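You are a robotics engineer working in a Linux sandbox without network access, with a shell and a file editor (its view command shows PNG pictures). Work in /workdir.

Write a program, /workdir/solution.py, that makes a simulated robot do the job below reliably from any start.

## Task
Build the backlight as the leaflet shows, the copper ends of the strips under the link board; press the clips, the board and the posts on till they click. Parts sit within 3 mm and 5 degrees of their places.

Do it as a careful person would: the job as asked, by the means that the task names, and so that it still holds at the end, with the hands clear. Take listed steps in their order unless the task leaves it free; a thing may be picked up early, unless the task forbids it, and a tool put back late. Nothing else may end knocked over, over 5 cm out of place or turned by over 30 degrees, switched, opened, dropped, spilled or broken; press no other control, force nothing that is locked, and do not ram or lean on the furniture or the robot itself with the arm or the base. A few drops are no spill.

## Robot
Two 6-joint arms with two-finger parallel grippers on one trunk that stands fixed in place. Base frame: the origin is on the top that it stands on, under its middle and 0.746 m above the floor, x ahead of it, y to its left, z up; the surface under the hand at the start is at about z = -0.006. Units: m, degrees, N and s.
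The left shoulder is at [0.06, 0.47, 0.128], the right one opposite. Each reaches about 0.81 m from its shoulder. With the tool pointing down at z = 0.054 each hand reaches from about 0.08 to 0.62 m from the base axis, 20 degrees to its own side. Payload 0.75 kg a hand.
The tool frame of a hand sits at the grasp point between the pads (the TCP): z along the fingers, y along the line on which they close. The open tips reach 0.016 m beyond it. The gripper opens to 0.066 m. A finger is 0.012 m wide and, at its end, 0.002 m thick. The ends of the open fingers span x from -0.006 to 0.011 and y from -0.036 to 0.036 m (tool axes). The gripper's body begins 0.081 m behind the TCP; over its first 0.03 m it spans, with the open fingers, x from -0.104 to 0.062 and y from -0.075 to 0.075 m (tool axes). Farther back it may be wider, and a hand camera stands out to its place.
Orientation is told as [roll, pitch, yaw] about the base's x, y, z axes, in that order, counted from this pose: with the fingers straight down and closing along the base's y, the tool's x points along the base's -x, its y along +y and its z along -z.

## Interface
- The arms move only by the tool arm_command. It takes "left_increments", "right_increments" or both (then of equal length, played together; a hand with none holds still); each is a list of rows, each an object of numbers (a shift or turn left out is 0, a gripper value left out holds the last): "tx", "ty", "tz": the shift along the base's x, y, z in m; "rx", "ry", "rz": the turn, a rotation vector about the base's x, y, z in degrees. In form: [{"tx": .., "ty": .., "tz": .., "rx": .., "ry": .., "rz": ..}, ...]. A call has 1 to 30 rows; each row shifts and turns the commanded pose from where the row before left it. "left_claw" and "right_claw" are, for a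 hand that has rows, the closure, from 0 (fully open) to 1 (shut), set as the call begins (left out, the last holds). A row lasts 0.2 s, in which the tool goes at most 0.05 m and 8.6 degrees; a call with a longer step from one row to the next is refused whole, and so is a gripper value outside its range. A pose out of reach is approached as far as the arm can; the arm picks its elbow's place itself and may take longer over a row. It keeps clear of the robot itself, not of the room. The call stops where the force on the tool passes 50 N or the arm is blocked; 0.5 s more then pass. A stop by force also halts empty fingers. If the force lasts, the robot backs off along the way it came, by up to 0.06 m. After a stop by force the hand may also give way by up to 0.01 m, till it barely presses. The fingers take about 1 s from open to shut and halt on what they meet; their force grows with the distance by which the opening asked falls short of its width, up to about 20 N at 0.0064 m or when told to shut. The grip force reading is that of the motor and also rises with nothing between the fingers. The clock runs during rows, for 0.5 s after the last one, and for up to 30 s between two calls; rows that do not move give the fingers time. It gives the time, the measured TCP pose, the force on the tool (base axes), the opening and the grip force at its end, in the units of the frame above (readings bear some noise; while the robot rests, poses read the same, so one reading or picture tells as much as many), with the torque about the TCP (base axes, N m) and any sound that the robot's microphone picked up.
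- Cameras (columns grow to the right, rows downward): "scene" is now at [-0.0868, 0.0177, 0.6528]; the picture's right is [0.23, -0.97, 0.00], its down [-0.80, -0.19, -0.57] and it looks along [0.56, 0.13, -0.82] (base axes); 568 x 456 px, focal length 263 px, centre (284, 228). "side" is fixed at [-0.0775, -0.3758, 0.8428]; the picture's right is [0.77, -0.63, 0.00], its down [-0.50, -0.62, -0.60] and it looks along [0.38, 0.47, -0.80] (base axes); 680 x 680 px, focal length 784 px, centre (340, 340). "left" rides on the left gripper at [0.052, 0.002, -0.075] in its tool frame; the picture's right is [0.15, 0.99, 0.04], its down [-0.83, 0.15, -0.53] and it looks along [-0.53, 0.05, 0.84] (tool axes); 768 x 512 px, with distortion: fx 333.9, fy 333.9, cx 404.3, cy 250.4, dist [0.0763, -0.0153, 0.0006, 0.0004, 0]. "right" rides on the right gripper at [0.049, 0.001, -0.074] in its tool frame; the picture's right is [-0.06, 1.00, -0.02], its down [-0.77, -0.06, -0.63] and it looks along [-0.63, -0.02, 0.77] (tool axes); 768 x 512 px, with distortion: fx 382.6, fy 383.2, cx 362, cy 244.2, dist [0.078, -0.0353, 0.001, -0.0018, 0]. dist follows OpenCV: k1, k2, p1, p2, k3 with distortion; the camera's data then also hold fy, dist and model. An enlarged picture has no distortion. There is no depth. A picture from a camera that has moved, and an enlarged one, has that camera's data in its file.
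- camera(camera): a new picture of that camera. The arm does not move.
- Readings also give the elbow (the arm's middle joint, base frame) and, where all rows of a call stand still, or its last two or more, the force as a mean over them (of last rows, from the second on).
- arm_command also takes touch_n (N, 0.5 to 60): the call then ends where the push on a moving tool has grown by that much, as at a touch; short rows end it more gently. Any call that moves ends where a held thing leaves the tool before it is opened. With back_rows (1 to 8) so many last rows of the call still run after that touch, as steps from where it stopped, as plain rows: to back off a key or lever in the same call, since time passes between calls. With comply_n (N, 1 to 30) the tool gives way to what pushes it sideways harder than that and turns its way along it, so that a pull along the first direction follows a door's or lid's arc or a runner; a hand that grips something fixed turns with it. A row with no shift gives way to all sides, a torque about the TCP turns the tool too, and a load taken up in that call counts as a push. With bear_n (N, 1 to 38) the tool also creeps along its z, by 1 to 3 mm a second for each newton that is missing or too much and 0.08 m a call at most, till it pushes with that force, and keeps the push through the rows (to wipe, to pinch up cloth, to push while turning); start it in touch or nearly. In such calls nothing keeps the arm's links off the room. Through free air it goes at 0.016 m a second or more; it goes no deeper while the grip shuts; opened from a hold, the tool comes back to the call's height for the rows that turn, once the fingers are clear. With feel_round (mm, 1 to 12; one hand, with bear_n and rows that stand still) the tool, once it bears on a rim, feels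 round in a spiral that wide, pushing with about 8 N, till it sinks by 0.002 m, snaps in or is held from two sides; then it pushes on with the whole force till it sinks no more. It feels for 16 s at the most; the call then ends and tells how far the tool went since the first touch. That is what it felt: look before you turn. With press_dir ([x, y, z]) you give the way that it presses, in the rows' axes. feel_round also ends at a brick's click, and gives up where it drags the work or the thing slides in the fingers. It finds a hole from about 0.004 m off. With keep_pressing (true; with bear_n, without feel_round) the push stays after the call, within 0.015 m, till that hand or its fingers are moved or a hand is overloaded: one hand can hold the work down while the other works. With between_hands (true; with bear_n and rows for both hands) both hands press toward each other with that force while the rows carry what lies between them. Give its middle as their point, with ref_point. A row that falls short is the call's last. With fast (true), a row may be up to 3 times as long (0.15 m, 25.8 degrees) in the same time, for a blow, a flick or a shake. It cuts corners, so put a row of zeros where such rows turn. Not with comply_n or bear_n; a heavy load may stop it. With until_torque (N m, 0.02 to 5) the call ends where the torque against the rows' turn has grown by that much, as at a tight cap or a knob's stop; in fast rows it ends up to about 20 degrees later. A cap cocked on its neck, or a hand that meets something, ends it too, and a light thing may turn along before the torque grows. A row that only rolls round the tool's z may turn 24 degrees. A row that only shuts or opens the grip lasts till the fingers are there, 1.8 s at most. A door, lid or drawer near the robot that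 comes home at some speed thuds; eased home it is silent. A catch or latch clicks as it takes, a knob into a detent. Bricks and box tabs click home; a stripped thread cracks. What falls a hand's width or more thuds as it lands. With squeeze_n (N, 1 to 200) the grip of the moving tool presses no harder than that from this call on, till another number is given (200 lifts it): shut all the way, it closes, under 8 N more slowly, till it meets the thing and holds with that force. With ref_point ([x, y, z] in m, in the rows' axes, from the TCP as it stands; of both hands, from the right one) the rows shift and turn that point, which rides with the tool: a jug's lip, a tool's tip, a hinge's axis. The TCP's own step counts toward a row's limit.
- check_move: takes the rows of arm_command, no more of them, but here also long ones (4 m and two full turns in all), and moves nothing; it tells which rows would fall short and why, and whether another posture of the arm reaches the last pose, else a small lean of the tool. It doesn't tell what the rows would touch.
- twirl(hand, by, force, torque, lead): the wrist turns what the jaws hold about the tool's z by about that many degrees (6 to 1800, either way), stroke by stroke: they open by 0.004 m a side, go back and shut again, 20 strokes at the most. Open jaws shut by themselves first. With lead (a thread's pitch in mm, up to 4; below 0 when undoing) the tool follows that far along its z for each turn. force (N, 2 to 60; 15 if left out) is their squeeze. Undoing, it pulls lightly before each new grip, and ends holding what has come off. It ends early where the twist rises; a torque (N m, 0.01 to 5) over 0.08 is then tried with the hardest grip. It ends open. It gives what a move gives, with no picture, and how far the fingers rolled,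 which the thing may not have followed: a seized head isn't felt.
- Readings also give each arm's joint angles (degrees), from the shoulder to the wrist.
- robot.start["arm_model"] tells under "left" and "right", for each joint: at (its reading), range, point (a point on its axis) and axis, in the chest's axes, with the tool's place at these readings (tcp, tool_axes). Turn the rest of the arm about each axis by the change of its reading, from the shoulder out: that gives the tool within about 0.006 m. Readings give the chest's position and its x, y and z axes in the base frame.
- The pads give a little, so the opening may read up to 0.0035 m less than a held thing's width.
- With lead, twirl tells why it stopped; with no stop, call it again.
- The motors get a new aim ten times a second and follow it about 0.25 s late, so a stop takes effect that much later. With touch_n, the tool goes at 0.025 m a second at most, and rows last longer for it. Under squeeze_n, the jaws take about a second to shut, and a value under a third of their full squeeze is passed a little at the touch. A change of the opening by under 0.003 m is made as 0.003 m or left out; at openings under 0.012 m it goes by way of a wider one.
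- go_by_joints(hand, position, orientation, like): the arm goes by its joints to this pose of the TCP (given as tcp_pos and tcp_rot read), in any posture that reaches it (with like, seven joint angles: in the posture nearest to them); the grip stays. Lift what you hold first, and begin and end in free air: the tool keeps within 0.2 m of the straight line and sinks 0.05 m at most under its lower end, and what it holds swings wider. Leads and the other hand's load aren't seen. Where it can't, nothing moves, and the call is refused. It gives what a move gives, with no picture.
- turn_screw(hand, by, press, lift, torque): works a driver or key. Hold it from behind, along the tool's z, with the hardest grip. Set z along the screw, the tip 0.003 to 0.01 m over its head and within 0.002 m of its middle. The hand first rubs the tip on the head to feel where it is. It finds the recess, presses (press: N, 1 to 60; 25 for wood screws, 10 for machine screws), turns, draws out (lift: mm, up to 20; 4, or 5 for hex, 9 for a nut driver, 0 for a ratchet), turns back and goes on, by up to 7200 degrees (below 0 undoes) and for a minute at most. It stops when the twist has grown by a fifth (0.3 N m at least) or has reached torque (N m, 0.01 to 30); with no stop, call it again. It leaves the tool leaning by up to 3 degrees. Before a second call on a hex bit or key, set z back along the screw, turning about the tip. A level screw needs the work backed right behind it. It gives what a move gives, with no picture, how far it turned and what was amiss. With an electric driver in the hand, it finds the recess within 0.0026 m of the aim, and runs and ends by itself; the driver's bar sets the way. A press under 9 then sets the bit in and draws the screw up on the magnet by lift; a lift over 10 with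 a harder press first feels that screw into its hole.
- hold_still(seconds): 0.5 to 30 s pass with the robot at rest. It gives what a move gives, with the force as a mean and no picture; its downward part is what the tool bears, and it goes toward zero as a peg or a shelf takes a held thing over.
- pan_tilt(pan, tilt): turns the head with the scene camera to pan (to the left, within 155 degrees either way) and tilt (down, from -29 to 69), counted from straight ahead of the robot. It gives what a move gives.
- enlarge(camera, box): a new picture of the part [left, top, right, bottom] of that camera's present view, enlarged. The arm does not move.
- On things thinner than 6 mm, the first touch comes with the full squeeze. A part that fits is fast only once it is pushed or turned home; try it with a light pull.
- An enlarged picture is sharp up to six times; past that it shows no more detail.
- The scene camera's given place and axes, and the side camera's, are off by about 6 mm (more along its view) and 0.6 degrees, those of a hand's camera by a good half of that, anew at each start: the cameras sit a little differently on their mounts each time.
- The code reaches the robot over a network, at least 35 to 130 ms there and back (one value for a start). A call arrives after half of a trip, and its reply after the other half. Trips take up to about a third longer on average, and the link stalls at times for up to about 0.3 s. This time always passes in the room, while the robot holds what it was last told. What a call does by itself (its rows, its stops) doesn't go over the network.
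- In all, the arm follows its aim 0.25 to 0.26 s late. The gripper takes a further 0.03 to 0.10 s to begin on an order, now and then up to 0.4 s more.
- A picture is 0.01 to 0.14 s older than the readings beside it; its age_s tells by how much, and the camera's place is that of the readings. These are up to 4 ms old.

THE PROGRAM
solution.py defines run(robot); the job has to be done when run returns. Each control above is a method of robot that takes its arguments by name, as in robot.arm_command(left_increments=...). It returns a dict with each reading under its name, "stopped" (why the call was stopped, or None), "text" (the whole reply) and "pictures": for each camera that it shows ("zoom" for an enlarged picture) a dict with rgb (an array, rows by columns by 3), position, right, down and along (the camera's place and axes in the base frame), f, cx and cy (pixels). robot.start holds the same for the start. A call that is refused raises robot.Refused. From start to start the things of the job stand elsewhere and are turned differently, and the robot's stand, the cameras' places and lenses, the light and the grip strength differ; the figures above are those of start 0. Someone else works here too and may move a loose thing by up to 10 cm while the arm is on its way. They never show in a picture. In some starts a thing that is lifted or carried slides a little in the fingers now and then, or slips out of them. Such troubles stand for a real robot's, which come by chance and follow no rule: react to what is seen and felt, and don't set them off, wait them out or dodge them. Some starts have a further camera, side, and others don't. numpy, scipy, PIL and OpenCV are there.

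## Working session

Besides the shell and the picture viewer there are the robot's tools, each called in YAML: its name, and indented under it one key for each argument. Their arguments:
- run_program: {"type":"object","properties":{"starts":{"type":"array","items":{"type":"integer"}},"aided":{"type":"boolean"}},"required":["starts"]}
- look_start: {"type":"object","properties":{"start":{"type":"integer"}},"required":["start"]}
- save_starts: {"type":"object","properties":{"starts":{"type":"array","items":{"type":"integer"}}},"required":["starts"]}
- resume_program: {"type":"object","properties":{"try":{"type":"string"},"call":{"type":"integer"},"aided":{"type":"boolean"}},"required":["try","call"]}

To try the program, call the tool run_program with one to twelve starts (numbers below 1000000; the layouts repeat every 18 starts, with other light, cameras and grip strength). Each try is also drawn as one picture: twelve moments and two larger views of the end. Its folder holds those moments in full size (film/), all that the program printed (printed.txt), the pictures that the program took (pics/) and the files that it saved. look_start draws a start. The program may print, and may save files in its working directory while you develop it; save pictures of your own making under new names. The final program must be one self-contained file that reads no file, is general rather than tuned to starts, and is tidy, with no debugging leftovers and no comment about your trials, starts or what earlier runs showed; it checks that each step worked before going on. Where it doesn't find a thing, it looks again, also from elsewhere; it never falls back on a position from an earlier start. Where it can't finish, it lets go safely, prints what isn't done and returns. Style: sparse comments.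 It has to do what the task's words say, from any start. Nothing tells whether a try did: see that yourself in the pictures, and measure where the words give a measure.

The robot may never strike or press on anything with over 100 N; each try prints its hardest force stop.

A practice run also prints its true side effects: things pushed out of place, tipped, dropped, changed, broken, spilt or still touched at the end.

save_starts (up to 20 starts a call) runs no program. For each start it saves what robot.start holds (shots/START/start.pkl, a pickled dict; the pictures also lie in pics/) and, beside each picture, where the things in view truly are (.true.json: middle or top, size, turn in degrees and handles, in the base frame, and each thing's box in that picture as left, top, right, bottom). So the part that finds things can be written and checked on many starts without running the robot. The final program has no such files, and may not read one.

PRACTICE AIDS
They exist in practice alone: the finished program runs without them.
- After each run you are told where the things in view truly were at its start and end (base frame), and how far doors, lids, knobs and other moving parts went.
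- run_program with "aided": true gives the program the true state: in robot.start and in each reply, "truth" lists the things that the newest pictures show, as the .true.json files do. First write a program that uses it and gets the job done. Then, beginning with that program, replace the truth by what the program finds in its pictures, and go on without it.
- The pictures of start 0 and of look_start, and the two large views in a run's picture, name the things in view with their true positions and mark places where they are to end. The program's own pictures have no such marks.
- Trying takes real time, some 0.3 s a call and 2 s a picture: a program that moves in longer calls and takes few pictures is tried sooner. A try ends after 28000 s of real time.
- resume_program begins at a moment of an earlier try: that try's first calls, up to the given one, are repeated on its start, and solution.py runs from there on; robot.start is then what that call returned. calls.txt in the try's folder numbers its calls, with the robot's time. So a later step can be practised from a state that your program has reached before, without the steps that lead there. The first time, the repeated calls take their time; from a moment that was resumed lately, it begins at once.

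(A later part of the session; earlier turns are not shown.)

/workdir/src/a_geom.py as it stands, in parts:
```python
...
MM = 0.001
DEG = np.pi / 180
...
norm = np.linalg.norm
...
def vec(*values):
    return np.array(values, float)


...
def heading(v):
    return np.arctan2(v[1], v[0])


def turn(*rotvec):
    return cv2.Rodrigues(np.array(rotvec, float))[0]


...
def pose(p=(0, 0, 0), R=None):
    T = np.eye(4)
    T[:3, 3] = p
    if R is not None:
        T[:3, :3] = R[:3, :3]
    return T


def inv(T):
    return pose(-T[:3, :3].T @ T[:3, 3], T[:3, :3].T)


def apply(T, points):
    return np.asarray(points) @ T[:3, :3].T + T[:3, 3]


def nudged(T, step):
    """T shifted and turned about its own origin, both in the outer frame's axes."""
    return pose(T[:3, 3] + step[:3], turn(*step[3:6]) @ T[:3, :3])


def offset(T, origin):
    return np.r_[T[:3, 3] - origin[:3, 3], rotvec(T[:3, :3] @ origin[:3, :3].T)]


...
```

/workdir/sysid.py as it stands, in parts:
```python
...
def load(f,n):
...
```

View /workdir/v/a.png

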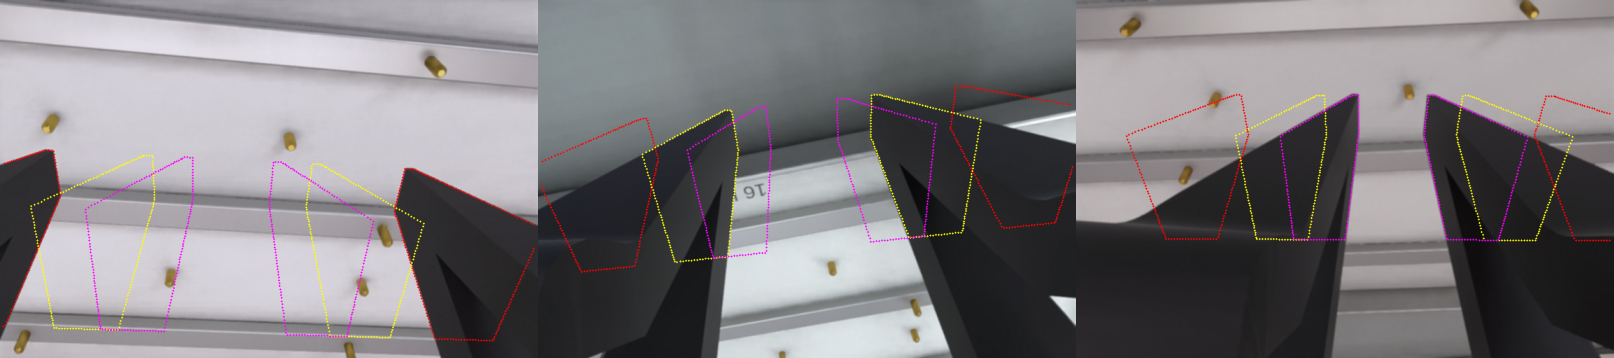

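```bash
cd /workdir
cat > src/b_vision.py <<'E'
from a_geom import *
# ---------------------------------------------------------------- pictures

class View:
    """An undistorted, white-balanced picture and its camera's pose."""

    def __init__(self, picture, T=None):
        self.f = picture["f"]
        self.centre = vec(picture["cx"], picture["cy"]) - 0.5
        axes = np.c_[picture["right"], picture["down"], picture["along"]]
        self.T = pose(picture["position"], Rotation.from_matrix(axes).as_matrix()) if T is None else T
        self.size = vec(*picture["rgb"].shape[1::-1])
        log = np.log(cv2.GaussianBlur(picture["rgb"].astype(np.float32), (0, 0), 0.8) + 20)
        few = log[::4, ::4].reshape(-1, 3)
        few = few[(np.ptp(few, axis=1) < 0.35) & (few.mean(1) > np.log(100))]
        if len(few) > 50:
            log -= np.median(few - few.mean(1, keepdims=True), 0)
        r, g, b = cv2.split(log)
        self.light = (r + g + b) / 3
        self.white = np.minimum(np.minimum(r, g), b)
        self.black = -np.maximum(np.maximum(r, g), b)
        self.yellow = np.clip(np.minimum(r, g) - b - np.maximum(r - g - 0.3, 0), 0, 0.6)
        self.copper = np.clip(r - g - 0.5 * np.maximum(g - b, 0), 0, 0.5)
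        self.green = np.clip(g - np.maximum(r, b), 0, 0.3)
        self.blue = b - np.maximum(r, g)
        self.hidden = np.zeros(r.shape, np.uint8)

    def project(self, points):
        c = apply(inv(self.T), points)
        return self.centre + self.f * c[..., :2] / np.maximum(c[..., 2:], 5 * MM)

    def on_level(self, pixels, z):
        xy = (np.asarray(pixels) - self.centre) / self.f
        ray = np.concatenate([xy, np.ones_like(xy[..., :1])], -1) @ self.T[:3, :3].T
        return self.T[:3, 3] + ray * (z - self.T[2, 3]) / ray[..., 2:]

    def resolution(self, point):
        """Pixels per metre at a point."""
        return self.f / np.maximum(apply(inv(self.T), point)[..., 2], 30 * MM)

    def shows(self, pixels, margin=3):
        inside = np.all((pixels >= margin) & (pixels <= self.size - 1 - margin), -1)
        return inside & (sample(self.hidden, pixels) == 0)

    def hulls(self, T, solids):
        """For each convex solid in view, the corners of its outline and their pixels."""
        for solid in solids:
            solid = solid[apply(inv(self.T) @ T, solid)[:, 2] > 15 * MM]
            if len(solid) >= 3:
                uv = self.project(apply(T, solid))
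                order = cv2.convexHull(uv.astype(np.float32), returnPoints=False)[:, 0]
                yield solid[order], uv[order]

    def mask(self, T, solids, grow=0):
        image = np.zeros_like(self.hidden)
        for _, uv in self.hulls(T, solids):
            cv2.fillConvexPoly(image, np.round(uv * 8).astype(np.int32), 255, shift=3)
        return cv2.dilate(image, np.ones((2 * grow + 1,) * 2, np.uint8))


def sample(image, pixels):
    return map_coordinates(image, [pixels[..., 1], pixels[..., 0]], order=1, mode="nearest")


def spots(image, threshold, smallest=3):
    """Middles and areas of the patches that exceed a threshold."""
    count, labels, stats, _ = cv2.connectedComponentsWithStats((image > threshold).astype(np.uint8))
    rows, cols = np.nonzero(labels)
    owner, weight = labels[rows, cols], image[rows, cols] - 0.5 * threshold
    sums = np.array([np.bincount(owner, weight * k, count)[1:] for k in (cols, rows, 1)]).T
    big = stats[1:, 4] >= smallest
    return sums[big, :2] / sums[big, 2:], stats[1:, 4][big]


def outline(view, T, solids, spacing=3.0):
    """Visible points (in the thing's frame) on the outline of a union of solids, and their normals in the picture."""
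    points, normals, owners, sides = [np.zeros((0, 3))], [np.zeros((0, 2))], [np.zeros(0)], []
    for corners, uv in view.hulls(T, solids):
        side = np.roll(uv, -1, 0) - uv
        length = norm(side, axis=1) + 1e-9
        normal = np.c_[side[:, 1], -side[:, 0]] / length[:, None]
        run = np.r_[0, np.cumsum(length)]
        s = np.linspace(0, run[-1], int(np.clip(run[-1] / spacing, 10, 300)), endpoint=False)
        k = np.searchsorted(run, s, "right") - 1
        points.append(corners[k] + ((s - run[k]) / length[k])[:, None] * (np.roll(corners, -1, 0) - corners)[k])
        normals.append(normal[k])
        owners.append(np.full(len(s), len(sides)))
        sides.append((normal, (normal * uv).sum(1)))
    points, normals, owners = np.vstack(points), np.vstack(normals), np.concatenate(owners)
    uv = view.project(apply(T, points))
    keep = view.shows(uv)
    for i, (normal, level) in enumerate(sides):
        keep &= (owners == i) | ((uv @ normal.T - level).max(1) > 0.5)
    return points[keep], normals[keep]


def find_edges(image, uv, normals, reach):
    """Along each normal: where the image drops most steeply, and by how much."""
    steps = np.arange(-reach - 2, reach + 3.0)
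    profile = sample(image, uv[:, None] + steps[:, None] * normals[:, None])
    drop = profile[:, :-2] - profile[:, 2:]
    k = 1 + np.argmax(drop[:, 1:-1] * (1 - 0.5 * np.abs(steps[2:-2]) / reach), 1)
    before, peak, after = (drop[np.arange(len(k)), k + i] for i in (-1, 0, 1))
    shift = np.clip(0.5 * (after - before) / np.maximum(2 * peak - before - after, 1e-6), -1, 1)
    return steps[k + 1] + shift, peak


def fit_outline(view, T, looks, freedom, reaches, expected=None):
    """Moves T till its outlines lie on edges. Gives the pose and the share of the outline that was found.

    looks: (solids, image in which they are bright, least edge); freedom: six deviations from `expected`.
    """
    expected = T if expected is None else expected
    share = 0.0
    for reach in reaches:
        found, total = [], 0
        for solids, image, least in looks:
            points, normals = outline(view, T, solids)
            uv = view.project(apply(T, points))
            distance, drop = find_edges(image, uv, normals, reach)
            good = (drop > least) & view.shows(uv + distance[:, None] * normals)
            found.append(np.c_[points, normals, distance][good])
            total += len(points)
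        found = np.vstack(found)
        if len(found) < 8:
            return T, 0.0
        points, normals, distance = found[:, :3], found[:, 3:5], found[:, 5]
        uv = view.project(apply(T, points))
        J = np.array([((view.project(apply(nudged(T, 1e-5 * d), points)) - uv) * normals).sum(1) / 1e-5
                      for d in np.eye(6)]).T
        step = np.zeros(6)
        for spread in (reach, 0.4 * reach, 0.2 * reach):
            weight = 1 / (1 + ((distance - J @ step) / spread) ** 2) / (0.5 * reach) ** 2
            step = np.linalg.solve(J.T @ (J * weight[:, None]) + np.diag(freedom ** -2),
                                   J.T @ (weight * distance) - offset(T, expected) / freedom ** 2)
        T = nudged(T, step)
        share = np.sum(np.abs(distance - J @ step) < 1.5) / total
    return T, share


def freedom(x, y, z, roll, pitch, yaw):
    return np.r_[vec(x, y, z) * MM, vec(roll, pitch, yaw) * DEG]


def fit_marks(view, T, marks, pixels, slack, gates):
    """Moves T till its marks lie on the nearest of the pixels. Gives the pose and which marks were found."""
    step, found = np.zeros(6), np.zeros(len(marks), bool)
    for gate in gates if len(pixels) else ():
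        world = apply(nudged(T, step), marks)
        gaps = norm(view.project(world)[:, None] - pixels, axis=2)
        nearest = gaps.argmin(1)
        found = (gaps.min(1) < gate * view.resolution(world)) & (gaps.argmin(0)[nearest] == np.arange(len(marks)))

        def misfit(x):
            error = view.project(apply(nudged(T, x), marks[found])) - pixels[nearest[found]]
            return np.r_[(error / (1 + (error / 1.5) ** 2) ** 0.25).ravel() / 0.7, x / slack]

        step = least_squares(misfit, step, x_scale=slack, max_nfev=15).x
    return nudged(T, step), found
E
cat > errmodel.py <<'E'
import sys,pickle
sys.path.insert(0,'src')
from b_vision import *
np.set_printoptions(precision=1,suppress=True,linewidth=200,formatter={'float':lambda x:'%5.1f'%x})
M=np.array([(x,y,3.5) for x,y in((-60,33),(20,33),(100,33),(-20,-33),(60,-33))]+[(x,y,10.4) for x in(-60,80) for y in(-66,0,66)]+[(-130,y,5.5) for y in(33,-33)])*MM
F=pickle.load(open('v/fing.pkl','rb'))
for s in (1,2,3,7,12,14):
    D=pickle.load(open(f'runs/006_start{s}/log.pkl','rb'))
    t=D['truth'][0]; sc=t['size'][0]/.34
    Tp=pose(t['centre'][:2]+[t['foot_top_z'][0]+.003*sc],turn(0,0,t['yaw']*DEG))
    for c in('left','right'):
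      out=[]
      for e in D['log']:
        if e['cam']!=c or e['tag'] not in('pan','parts'): continue
        v=View(e['pic']); v.T=e['read']@inv(F[s,c])@inv(e['read'])@v.T
        if e['tag']=='pan': px,_=spots(v.yellow,.25); m=M*sc; T0=Tp
        else:
            b=cv2.morphologyEx(((v.black>-np.log(85))).astype(np.uint8),cv2.MORPH_OPEN,np.ones((5,5)))
            px,a=spots(b.astype(np.float32),.5,100);px=px[a<5000]
            m=np.array([x['centre'] for x in D['truth'] if 'clip' in x['name']]); T0=pose(m.mean(0)); m=m-m.mean(0)
        best=(0,)
        for yaw in(-4,0,4):
          for dz in(-.01,0,.01):
            T=nudged(T0,vec(0,0,dz,0,0,yaw*DEG))
            for X in apply(T,m):
              for d in v.on_level(px,X[2])-X:
                if norm(d)<.04:
                    T2=nudged(T,np.r_[d,0,0,0]);W=apply(T2,m)
                    q=np.exp(-(norm(v.project(W)[:,None]-px,axis=2).min(1)/v.resolution(W)/.004)**2).sum()
                    if q>best[0]: best=(q,T2)
        if best[0]==0: continue
        T,f=fit_marks(v,best[1],m,px,freedom(20,20,20,4,4,4),(.008,.005,.003,.002))
        if f.sum()<5: continue
        d=offset(T0@inv(T)@e['read'],e['read']); p=e['read'][:3,3]
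        print(s,c[0],e['tag'][:3],'%2d'%f.sum(),(p*1e3).astype(int),'yaw%4d'%(heading(-e['read'][:3,0])/DEG),d[:3]*1e3,d[3:]/DEG)
E
python3 errmodel.py
```

```text
1 l pan 11 [215  70 199] yaw   0 [  3.7   1.3  -4.9] [  0.8  -0.5  -3.6]
1 l pan 10 [229  71  96] yaw   0 [  1.8   1.5  -5.8] [  0.8  -1.0  -3.9]
1 l pan 13 [292 147 146] yaw -90 [  2.7   1.0  -5.0] [  1.0  -0.3  -3.9]
1 l pan 11 [363  68 144] yaw-179 [  1.6   0.6  -5.5] [  0.9  -0.3  -3.6]
1 l pan 12 [294   8 139] yaw  69 [  1.7   0.3  -5.7] [  1.0  -0.6  -3.6]
1 l pan 13 [289 290 159] yaw -89 [  3.2   1.3  -5.6] [  0.8  -0.1  -3.8]
1 r pan 13 [ 301 -121  193] yaw  92 [ -2.8   3.5  -5.0] [  1.6  -0.2   2.0]
1 r pan 13 [298 -31  98] yaw  94 [ -2.5   4.1  -4.5] [  1.4  -0.1   2.0]
1 r pan 12 [162   0 142] yaw  27 [ -4.2   5.6  -4.7] [  1.1   0.1   2.1]
1 r pan 13 [376 -80 137] yaw 120 [ -2.2   2.8  -4.8] [  1.6  -0.2   2.0]
1 r par  6 [ 167 -282  163] yaw   0 [ -4.7   9.4  -0.4] [ -0.2  -0.5   2.3]
1 r par  5 [ 234 -352  149] yaw  89 [  7.6   8.1   0.3] [  0.5   2.2   3.0]
1 r par  6 [ 303 -295  154] yaw 170 [  1.0   4.1  -5.9] [  2.0   1.4   1.9]
2 l pan 10 [233 111 202] yaw   0 [ -0.4   1.7  -2.6] [  0.0   2.6   3.0]
2 l pan 11 [250 115  98] yaw   0 [ -1.0   2.0  -3.3] [ -0.1   2.1   3.7]
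2 l pan 12 [312 192 153] yaw -90 [ -2.6   2.3  -3.5] [ -1.5   1.4   3.5]
2 l pan 13 [383 109 147] yaw-179 [  0.7   3.8  -3.0] [ -2.0   2.4   3.1]
2 l pan 13 [313  48 148] yaw  69 [  1.3   1.5  -3.0] [ -0.2   2.9   3.0]
2 r pan 11 [296 -31  97] yaw  85 [  0.6   0.1  -6.8] [  0.1  -0.3   0.5]
2 r pan 12 [160   0 140] yaw  36 [ -0.8  -0.9  -9.4] [ -0.1  -0.1   0.6]
2 r pan 13 [379 -80 139] yaw 109 [  2.5   0.9  -6.5] [  0.6  -0.1   0.6]
2 r par  5 [ 326 -213  160] yaw  89 [ -1.8  -0.1  -1.7] [  2.2  -1.4   0.9]
2 r par  6 [ 396 -152  159] yaw 170 [ -0.1  -1.7  -4.3] [  2.1   0.3   0.0]
3 l pan 12 [251  97 204] yaw   0 [ -4.9  -1.7  -3.8] [ -2.0   2.3   0.1]
3 l pan 10 [268 100 100] yaw   0 [ -3.8  -1.1  -4.1] [ -2.0   1.9   1.2]
3 l pan 12 [328 179 149] yaw -89 [ -3.1  -1.8  -3.3] [ -2.9   1.4   0.8]
3 l pan 13 [398  93 146] yaw 179 [ -1.1  -1.4  -3.4] [ -3.2   1.9   0.2]
3 l pan 13 [332  37 152] yaw  70 [ -2.2  -1.7  -3.8] [ -2.4   2.4   0.0]
3 l pan 13 [326 321 154] yaw -89 [ -2.1  -3.6  -3.7] [ -3.4   0.4   1.0]
3 r pan 13 [ 302 -122  192] yaw  81 [  2.9  -3.0  -6.6] [ -1.9  -0.9   3.4]
3 r pan 13 [299 -29  97] yaw  77 [  2.9  -3.2  -5.5] [ -2.4  -1.2   3.5]
3 r pan 13 [158   0 141] yaw  29 [  4.4  -2.7  -7.7] [ -2.0  -1.5   3.4]
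3 r pan 13 [380 -79 139] yaw 106 [  2.5  -2.6  -6.4] [ -1.9  -0.7   3.3]
3 r par  5 [ 208 -205  164] yaw   0 [  8.9  -3.0  -1.5] [ -2.0   1.1   3.6]
3 r par  5 [ 277 -275  159] yaw  90 [  2.6  -1.9   3.2] [ -2.0  -0.3   3.6]
3 r par  5 [ 280 -133  154] yaw -90 [  7.5  -1.0  -4.4] [ -2.4   1.2   3.4]
7 l pan 13 [233  89 203] yaw   0 [  1.8   3.9  -5.6] [  0.0  -0.3   0.0]
7 l pan 12 [249  92  98] yaw   0 [  2.0   4.4  -5.4] [  0.1  -0.1  -0.1]
7 l pan  9 [312 168 149] yaw -89 [  2.4   3.9  -5.4] [  0.8   0.4  -0.0]
7 l pan 11 [380  87 146] yaw 179 [  3.0   1.5  -4.9] [  1.4  -0.3   0.0]
7 l pan  9 [314  26 145] yaw  69 [  2.1   1.9  -5.1] [  0.4  -0.8   0.2]
7 l pan 13 [308 311 159] yaw -89 [  3.3   3.6  -5.4] [  0.9   0.6  -0.0]
7 r pan 12 [ 302 -119  193] yaw  86 [ -2.8   3.4  -4.3] [  1.2  -0.9  -1.0]
7 r pan  8 [299 -32  97] yaw  84 [ -1.7   5.4  -1.6] [  0.5  -0.6  -0.7]
7 r pan 12 [158   0 141] yaw  31 [ -4.0   6.5  -3.6] [  1.5  -0.3  -0.9]
7 r pan 10 [378 -80 140] yaw 111 [ -2.2   3.4  -3.2] [  0.8  -1.2  -1.0]
7 r par  5 [ 250 -184  160] yaw   0 [ -8.9   8.9   4.3] [  1.0  -2.9  -2.4]
7 r par  6 [ 316 -252  157] yaw  89 [ -4.1   6.6   7.2] [  0.3  -2.2  -0.7]
7 r par  5 [ 384 -194  156] yaw 169 [ -0.9   3.7   3.8] [  1.8  -1.3   0.1]
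12 l pan 10 [278  41 196] yaw   0 [  0.0  -2.7  -4.8] [  1.4  -1.7   2.5]
12 l pan 10 [292  46  95] yaw   0 [  0.8  -0.5  -4.9] [  0.9  -1.5   1.9]
12 l pan 12 [356 123 144] yaw -89 [  1.3   1.0  -4.9] [  1.1  -1.2   2.0]
12 l pan 12 [425  44 142] yaw-179 [  0.6   1.2  -5.0] [  0.8  -1.5   2.8]
12 l pan  6 [399  26 149] yaw -95 [  2.7   1.9  -5.7] [  0.5  -0.6   2.7]
12 l pan  7 [352 264 151] yaw -90 [ -0.9   1.0  -4.3] [  1.7  -1.3   1.9]
12 r pan 13 [ 299 -118  192] yaw  71 [  2.3  -4.0  -6.9] [ -1.5  -0.1   1.1]
12 r pan 10 [299 -31  98] yaw  53 [  2.2  -4.1  -6.9] [ -1.9  -0.1   1.1]
12 r pan 12 [159  -1 142] yaw  12 [  3.1  -5.2  -8.1] [ -2.0  -0.5   1.1]
12 r pan 13 [380 -77 138] yaw 101 [  2.2  -3.0  -6.2] [ -1.4   0.2   1.1]
12 r par  6 [ 322 -284  159] yaw   0 [ -3.1  -3.2  -0.9] [ -0.9  -0.2   1.0]
12 r par  6 [ 393 -353  150] yaw  89 [ -6.8  -6.8   0.9] [  1.4  -1.8   0.8]
12 r par  5 [ 391 -214  152] yaw -89 [  1.5  -0.6   2.1] [ -1.0   1.0   0.5]
12 r par  5 [ 463 -293  151] yaw 169 [ -2.5  -6.3   5.2] [  1.3  -0.8   1.0]
14 l pan 11 [216  95 200] yaw   0 [  6.6   6.0  -2.3] [  1.6   0.5  -0.2]
14 l pan 11 [234  95  96] yaw   0 [  4.3   5.1  -3.6] [  1.6   0.2  -0.6]
14 l pan 11 [295 174 148] yaw -90 [  2.9   5.8  -4.4] [  1.7   0.8  -0.4]
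14 l pan 13 [365  92 140] yaw-179 [  3.1   5.5  -4.0] [  2.0   0.7  -0.3]
14 l pan 13 [297  31 143] yaw  70 [  3.9   5.1  -3.9] [  2.0   0.1  -0.2]
14 l pan 12 [292 315 157] yaw -89 [  0.4   4.4  -4.2] [  1.5   1.4  -0.4]
14 r pan 11 [ 302 -122  191] yaw  90 [  0.6  -5.0  -3.8] [  1.3   3.7  -2.0]
14 r pan  9 [299 -30  98] yaw  92 [  1.0  -6.2  -3.7] [  0.8   3.6  -2.6]
14 r pan 11 [158   0 141] yaw  35 [  0.8  -8.1  -4.5] [ -0.3   3.3  -2.4]
14 r pan 12 [377 -79 139] yaw 115 [  0.7  -4.4  -2.7] [  1.4   3.4  -2.0]
14 r par  6 [ 275 -285  154] yaw  90 [-11.8   3.3  10.9] [  0.8  -0.2  -3.0]
14 r par  6 [ 279 -146  146] yaw -90 [ -2.3  -3.9   1.0] [  1.0   3.1  -2.8]
14 r par  5 [ 345 -225  152] yaw 170 [-10.3 -10.3  11.8] [  5.2  -0.7  -2.5]
```

```bash
cd /workdir && ls && cat build.py && wc -l src/*.py
```

```text
ba.py
build.py
dump.py
dump2.py
errmodel.py
exp
fingermodel.py
mont.py
panmodel.py
partmodel.py
pics
runs
shots
solution.py
src
start0
steps.py
sysid.py
sysid2.py
sysid3.py
sysid4.py
sysid5.py
sysid6.py
v
import sys,re,glob
# build.py [extra files]: concatenates src/*.py (+ extras) into solution.py
out=[]
for f in sorted(glob.glob('src/*.py'))+sys.argv[1:]:
    t=re.sub(r'^from [a-z]_\w+ import \*\n','',open(f).read(),flags=re.M)
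    out.append(t.strip('\n')+'\n')
open('solution.py','w').write('\n\n'.join(out))
compile(open('solution.py').read(),'solution.py','exec')
  114 src/a_geom.py
  159 src/b_vision.py
  100 src/d_arm.py
  373 total
```

```bash
cd /workdir && cat src/a_geom.py src/b_vision.py src/d_arm.py
```

```text
"""Builds the LED backlight: strips, clips, link board and posts, in the leaflet's order."""
import itertools

import cv2
import numpy as np
from scipy.ndimage import map_coordinates
from scipy.optimize import least_squares
from scipy.spatial.transform import Rotation

MM = 0.001
DEG = np.pi / 180
UP = np.array([0.0, 0.0, 1.0])
DOWNWARD = np.diag([-1.0, 1.0, -1.0])
norm = np.linalg.norm


class Setback(Exception):
    """A step did not work and may be tried again."""


# ---------------------------------------------------------------- geometry

def vec(*values):
    return np.array(values, float)


def unit(v):
    return v / norm(v)


def wrap(angle):
    return (angle + np.pi) % (2 * np.pi) - np.pi


def heading(v):
    return np.arctan2(v[1], v[0])


def turn(*rotvec):
    return cv2.Rodrigues(np.array(rotvec, float))[0]


def rotvec(R):
    return Rotation.from_matrix(R[:3, :3]).as_rotvec()


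def pose(p=(0, 0, 0), R=None):
    T = np.eye(4)
    T[:3, 3] = p
    if R is not None:
        T[:3, :3] = R[:3, :3]
    return T


def inv(T):
    return pose(-T[:3, :3].T @ T[:3, 3], T[:3, :3].T)


def apply(T, points):
    return np.asarray(points) @ T[:3, :3].T + T[:3, 3]


def nudged(T, step):
    """T shifted and turned about its own origin, both in the outer frame's axes."""
    return pose(T[:3, 3] + step[:3], turn(*step[3:6]) @ T[:3, :3])


def offset(T, origin):
    return np.r_[T[:3, 3] - origin[:3, 3], rotvec(T[:3, :3] @ origin[:3, :3].T)]


def raised(T, height):
    return pose(T[:3, 3] + height * UP, T)


def lean(T):
    return np.arccos(np.clip(T[2, 2], -1, 1))


def attitude(yaw, pitch=0.0):
    """Tool axes; a positive pitch lifts the camera's side of the gripper."""
    return turn(0, 0, yaw) @ turn(0, pitch, 0) @ DOWNWARD


class Kinematics:
    """Waist, shoulder, elbow and a spherical wrist. The angles are geometric, the same for both arms."""

    def __init__(self, model, chest):
        point = np.array(model["point"]) + chest
        self.shoulder = point[1]
        self.upper = norm(point[3] - point[1])
        self.fore = norm(point[5] - point[3])
        self.hand = norm(np.array(model["tcp"]) + chest - point[5])
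        self.bend_limit = model["range"][5][1] * DEG
        self.roll_limit = model["range"][6][1] * DEG

    def joints(self, q):
        waist = turn(0, 0, q[0])
        elbow = self.shoulder + waist @ turn(0, q[1], 0) @ vec(0, 0, self.upper)
        forearm = waist @ turn(0, q[1] + q[2], 0)
        return elbow, elbow + self.fore * forearm[:, 2], forearm

    def forward(self, q):
        _, wrist, forearm = self.joints(q)
        R = forearm @ turn(0, 0, q[3]) @ turn(0, q[4], 0) @ turn(0, 0, q[5])
        return pose(wrist + self.hand * R[:, 2], R)

    def inverse(self, T):
        w = T[:3, 3] - self.hand * T[:3, 2] - self.shoulder
        elbow = np.arccos(np.clip((w @ w - self.upper ** 2 - self.fore ** 2) / (2 * self.upper * self.fore), -1, 1))
        shoulder = (np.arctan2(norm(w[:2]), w[2])
                    - np.arctan2(self.fore * np.sin(elbow), self.upper + self.fore * np.cos(elbow)))
        M = (turn(0, 0, heading(w)) @ turn(0, shoulder + elbow, 0)).T @ T[:3, :3]
        return vec(heading(w), shoulder, elbow, heading(M[:, 2]), lean(M), np.arctan2(M[2, 1], -M[2, 0]))
from a_geom import *
# ---------------------------------------------------------------- pictures

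class View:
    """An undistorted, white-balanced picture and its camera's pose."""

    def __init__(self, picture, T=None):
        self.f = picture["f"]
        self.centre = vec(picture["cx"], picture["cy"]) - 0.5
        axes = np.c_[picture["right"], picture["down"], picture["along"]]
        self.T = pose(picture["position"], Rotation.from_matrix(axes).as_matrix()) if T is None else T
        self.size = vec(*picture["rgb"].shape[1::-1])
        log = np.log(cv2.GaussianBlur(picture["rgb"].astype(np.float32), (0, 0), 0.8) + 20)
        few = log[::4, ::4].reshape(-1, 3)
        few = few[(np.ptp(few, axis=1) < 0.35) & (few.mean(1) > np.log(100))]
        if len(few) > 50:
            log -= np.median(few - few.mean(1, keepdims=True), 0)
        r, g, b = cv2.split(log)
        self.light = (r + g + b) / 3
        self.white = np.minimum(np.minimum(r, g), b)
        self.black = -np.maximum(np.maximum(r, g), b)
        self.yellow = np.clip(np.minimum(r, g) - b - np.maximum(r - g - 0.3, 0), 0, 0.6)
        self.copper = np.clip(r - g - 0.5 * np.maximum(g - b, 0), 0, 0.5)
        self.green = np.clip(g - np.maximum(r, b), 0, 0.3)
        self.blue = b - np.maximum(r, g)
        self.hidden = np.zeros(r.shape, np.uint8)

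    def project(self, points):
        c = apply(inv(self.T), points)
        return self.centre + self.f * c[..., :2] / np.maximum(c[..., 2:], 5 * MM)

    def on_level(self, pixels, z):
        xy = (np.asarray(pixels) - self.centre) / self.f
        ray = np.concatenate([xy, np.ones_like(xy[..., :1])], -1) @ self.T[:3, :3].T
        return self.T[:3, 3] + ray * (z - self.T[2, 3]) / ray[..., 2:]

    def resolution(self, point):
        """Pixels per metre at a point."""
        return self.f / np.maximum(apply(inv(self.T), point)[..., 2], 30 * MM)

    def shows(self, pixels, margin=3):
        inside = np.all((pixels >= margin) & (pixels <= self.size - 1 - margin), -1)
        return inside & (sample(self.hidden, pixels) == 0)

    def hulls(self, T, solids):
        """For each convex solid in view, the corners of its outline and their pixels."""
        for solid in solids:
            solid = solid[apply(inv(self.T) @ T, solid)[:, 2] > 15 * MM]
            if len(solid) >= 3:
                uv = self.project(apply(T, solid))
                order = cv2.convexHull(uv.astype(np.float32), returnPoints=False)[:, 0]
                yield solid[order], uv[order]

    def mask(self, T, solids, grow=0):
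        image = np.zeros_like(self.hidden)
        for _, uv in self.hulls(T, solids):
            cv2.fillConvexPoly(image, np.round(uv * 8).astype(np.int32), 255, shift=3)
        return cv2.dilate(image, np.ones((2 * grow + 1,) * 2, np.uint8))


def sample(image, pixels):
    return map_coordinates(image, [pixels[..., 1], pixels[..., 0]], order=1, mode="nearest")


def spots(image, threshold, smallest=3):
    """Middles and areas of the patches that exceed a threshold."""
    count, labels, stats, _ = cv2.connectedComponentsWithStats((image > threshold).astype(np.uint8))
    rows, cols = np.nonzero(labels)
    owner, weight = labels[rows, cols], image[rows, cols] - 0.5 * threshold
    sums = np.array([np.bincount(owner, weight * k, count)[1:] for k in (cols, rows, 1)]).T
    big = stats[1:, 4] >= smallest
    return sums[big, :2] / sums[big, 2:], stats[1:, 4][big]


def outline(view, T, solids, spacing=3.0):
    """Visible points (in the thing's frame) on the outline of a union of solids, and their normals in the picture."""
    points, normals, owners, sides = [np.zeros((0, 3))], [np.zeros((0, 2))], [np.zeros(0)], []
    for corners, uv in view.hulls(T, solids):
        side = np.roll(uv, -1, 0) - uv
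        length = norm(side, axis=1) + 1e-9
        normal = np.c_[side[:, 1], -side[:, 0]] / length[:, None]
        run = np.r_[0, np.cumsum(length)]
        s = np.linspace(0, run[-1], int(np.clip(run[-1] / spacing, 10, 300)), endpoint=False)
        k = np.searchsorted(run, s, "right") - 1
        points.append(corners[k] + ((s - run[k]) / length[k])[:, None] * (np.roll(corners, -1, 0) - corners)[k])
        normals.append(normal[k])
        owners.append(np.full(len(s), len(sides)))
        sides.append((normal, (normal * uv).sum(1)))
    points, normals, owners = np.vstack(points), np.vstack(normals), np.concatenate(owners)
    uv = view.project(apply(T, points))
    keep = view.shows(uv)
    for i, (normal, level) in enumerate(sides):
        keep &= (owners == i) | ((uv @ normal.T - level).max(1) > 0.5)
    return points[keep], normals[keep]


def find_edges(image, uv, normals, reach):
    """Along each normal: where the image drops most steeply, and by how much."""
    steps = np.arange(-reach - 2, reach + 3.0)
    profile = sample(image, uv[:, None] + steps[:, None] * normals[:, None])
    drop = profile[:, :-2] - profile[:, 2:]
    k = 1 + np.argmax(drop[:, 1:-1] * (1 - 0.5 * np.abs(steps[2:-2]) / reach), 1)
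    before, peak, after = (drop[np.arange(len(k)), k + i] for i in (-1, 0, 1))
    shift = np.clip(0.5 * (after - before) / np.maximum(2 * peak - before - after, 1e-6), -1, 1)
    return steps[k + 1] + shift, peak


def fit_outline(view, T, looks, freedom, reaches, expected=None):
    """Moves T till its outlines lie on edges. Gives the pose and the share of the outline that was found.

    looks: (solids, image in which they are bright, least edge); freedom: six deviations from `expected`.
    """
    expected = T if expected is None else expected
    share = 0.0
    for reach in reaches:
        found, total = [], 0
        for solids, image, least in looks:
            points, normals = outline(view, T, solids)
            uv = view.project(apply(T, points))
            distance, drop = find_edges(image, uv, normals, reach)
            good = (drop > least) & view.shows(uv + distance[:, None] * normals)
            found.append(np.c_[points, normals, distance][good])
            total += len(points)
        found = np.vstack(found)
        if len(found) < 8:
            return T, 0.0
        points, normals, distance = found[:, :3], found[:, 3:5], found[:, 5]
        uv = view.project(apply(T, points))
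        J = np.array([((view.project(apply(nudged(T, 1e-5 * d), points)) - uv) * normals).sum(1) / 1e-5
                      for d in np.eye(6)]).T
        step = np.zeros(6)
        for spread in (reach, 0.4 * reach, 0.2 * reach):
            weight = 1 / (1 + ((distance - J @ step) / spread) ** 2) / (0.5 * reach) ** 2
            step = np.linalg.solve(J.T @ (J * weight[:, None]) + np.diag(freedom ** -2),
                                   J.T @ (weight * distance) - offset(T, expected) / freedom ** 2)
        T = nudged(T, step)
        share = np.sum(np.abs(distance - J @ step) < 1.5) / total
    return T, share


def freedom(x, y, z, roll, pitch, yaw):
    return np.r_[vec(x, y, z) * MM, vec(roll, pitch, yaw) * DEG]


def fit_marks(view, T, marks, pixels, slack, gates):
    """Moves T till its marks lie on the nearest of the pixels. Gives the pose and which marks were found."""
    step, found = np.zeros(6), np.zeros(len(marks), bool)
    for gate in gates if len(pixels) else ():
        world = apply(nudged(T, step), marks)
        gaps = norm(view.project(world)[:, None] - pixels, axis=2)
        nearest = gaps.argmin(1)
        found = (gaps.min(1) < gate * view.resolution(world)) & (gaps.argmin(0)[nearest] == np.arange(len(marks)))

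        def misfit(x):
            error = view.project(apply(nudged(T, x), marks[found])) - pixels[nearest[found]]
            return np.r_[(error / (1 + (error / 1.5) ** 2) ** 0.25).ravel() / 0.7, x / slack]

        step = least_squares(misfit, step, x_scale=slack, max_nfev=15).x
    return nudged(T, step), found
from b_vision import *
# ---------------------------------------------------------------- arms

DEAD_BAND = vec(0.3, 0.65, 0.5, 0.13, 0.13, 0.3) * DEG
FULL_OPENING = 66 * MM
ROW_KEYS = ("tx", "ty", "tz", "rx", "ry", "rz")


class Arm:
    """Moves one hand in spite of joint friction. `bias` turns a read pose into the true one."""

    def __init__(self, robot, name):
        self.robot, self.name = robot, name
        self.kin = Kinematics(robot.start["arm_model"][name], np.array(robot.start["chest position"]))
        self.bias = np.zeros(6)
        self.lead = np.zeros(6)
        self.heard = ""
        self.note(robot.start)
        self.lens = View(robot.start["pictures"][name])
        self.mount = inv(self.read) @ self.lens.T

    def note(self, reply):
        R = Rotation.from_euler("xyz", reply[self.name + "_tcp_rot"], degrees=True).as_matrix()
        self.read = pose(reply[self.name + "_tcp_pos"], R @ DOWNWARD)
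        self.q = self.kin.inverse(self.read)
        self.force = np.array(reply[self.name + "_ft_force"])
        self.width = reply[self.name + "_gripper_width"]

    @property
    def tool(self):
        return nudged(self.read, self.bias)

    def angles(self, T):
        return self.kin.inverse(nudged(T, -self.bias))

    def send(self, steps, claw=None, **options):
        rows = [dict(zip(ROW_KEYS, map(float, np.r_[s[:3], s[3:] / DEG]))) for s in steps]
        if claw is not None:
            options[self.name + "_claw"] = float(claw)
        for i in range(0, len(rows), 30):
            reply = self.robot.arm_command(**{self.name + "_increments": rows[i:i + 30]}, **options)
            self.note(reply)
            if reply["stopped"]:
                break
        return reply

    def travel(self, goal, speed=0.035):
        """A straight, eased move; `lead` is how far each joint's command runs ahead of the joint."""
        q0, q1 = self.q, self.angles(goal)
        p0, p1 = self.read[:3, 3], goal[:3, 3] - self.bias[:3]

        def along(t):
            return self.kin.inverse(pose(p0 + t * (p1 - p0), self.kin.forward(q0 + t * (q1 - q0))))

        coarse = [self.kin.forward(along(t)) for t in np.linspace(0, 1, 9)]
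        swing = 8 * max(norm(offset(b, a)[3:]) for a, b in zip(coarse, coarse[1:]))
        rows = int(max(norm(p1 - p0) / speed, swing / (7 * DEG)))
        pace = np.r_[0.5, np.ones(rows), 0.5, 0.2]
        aims, q, lead = [self.kin.forward(q0 + self.lead)], q0, self.lead
        for t in np.cumsum(pace) / pace.sum():
            step, q = along(t) - q, along(t)
            lead = np.clip(lead + 8 * step, -DEAD_BAND, DEAD_BAND)
            aims.append(self.kin.forward(q + lead))
        self.lead = lead
        return self.send([offset(b, a) for a, b in zip(aims, aims[1:])] + [np.zeros(6)])

    def creep(self, change, rows=2):
        """A small change of the joint angles; joints that are to rest get their command centred."""
        q0 = self.q
        moving = np.abs(change) > 0.03 * DEG
        lead = np.where(moving, np.sign(change) * DEAD_BAND, 0.5 * self.lead)
        step = offset(self.kin.forward(q0 + change + lead), self.kin.forward(q0 + self.lead))
        reply = self.send([step / rows] * rows + [np.zeros(6)])
        went = self.q - q0
        lead = np.clip(lead + change - went, -DEAD_BAND, DEAD_BAND)
        slid = np.abs(went) > 0.12 * DEG
        self.lead = np.where(slid, 0.5 * (lead + np.sign(went) * DEAD_BAND), lead)
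        return reply

    def settle(self, goal, across=1.0 * MM, height=1.5 * MM, yaw=1.5 * DEG, tilt=1.5 * DEG, tries=8):
        """Closes the last millimetres, with as few of the big, sticky joints as will do."""
        for n in range(tries):
            e = offset(goal, self.tool)
            if norm(e[3:5]) > tilt or norm(e[:2]) > 4 * MM:
                joints, axes = [0, 1, 2, 3, 4, 5], [0, 1, 2, 3, 4, 5]
            elif abs(e[2]) > height:
                joints, axes = [1, 3, 4, 5], [0, 1, 2, 5]
            elif norm(e[:2]) > across or abs(e[5]) > yaw:
                joints, axes = [3, 4, 5], [0, 1, 5]
            else:
                return n
            J = np.array([offset(self.kin.forward(self.q + 1e-5 * d), self.read) / 1e-5 for d in np.eye(6)]).T
            change = np.zeros(6)
            change[joints] = np.linalg.solve(J[np.ix_(axes, joints)], e[axes])
            print('   settle', len(joints), e[:3]/MM, e[3:]/DEG)
            self.creep(change)
        return tries

    def grip(self, width, **options):
        return self.send([np.zeros(6)], claw=np.clip(1 - width / FULL_OPENING, 0, 1), **options)
```

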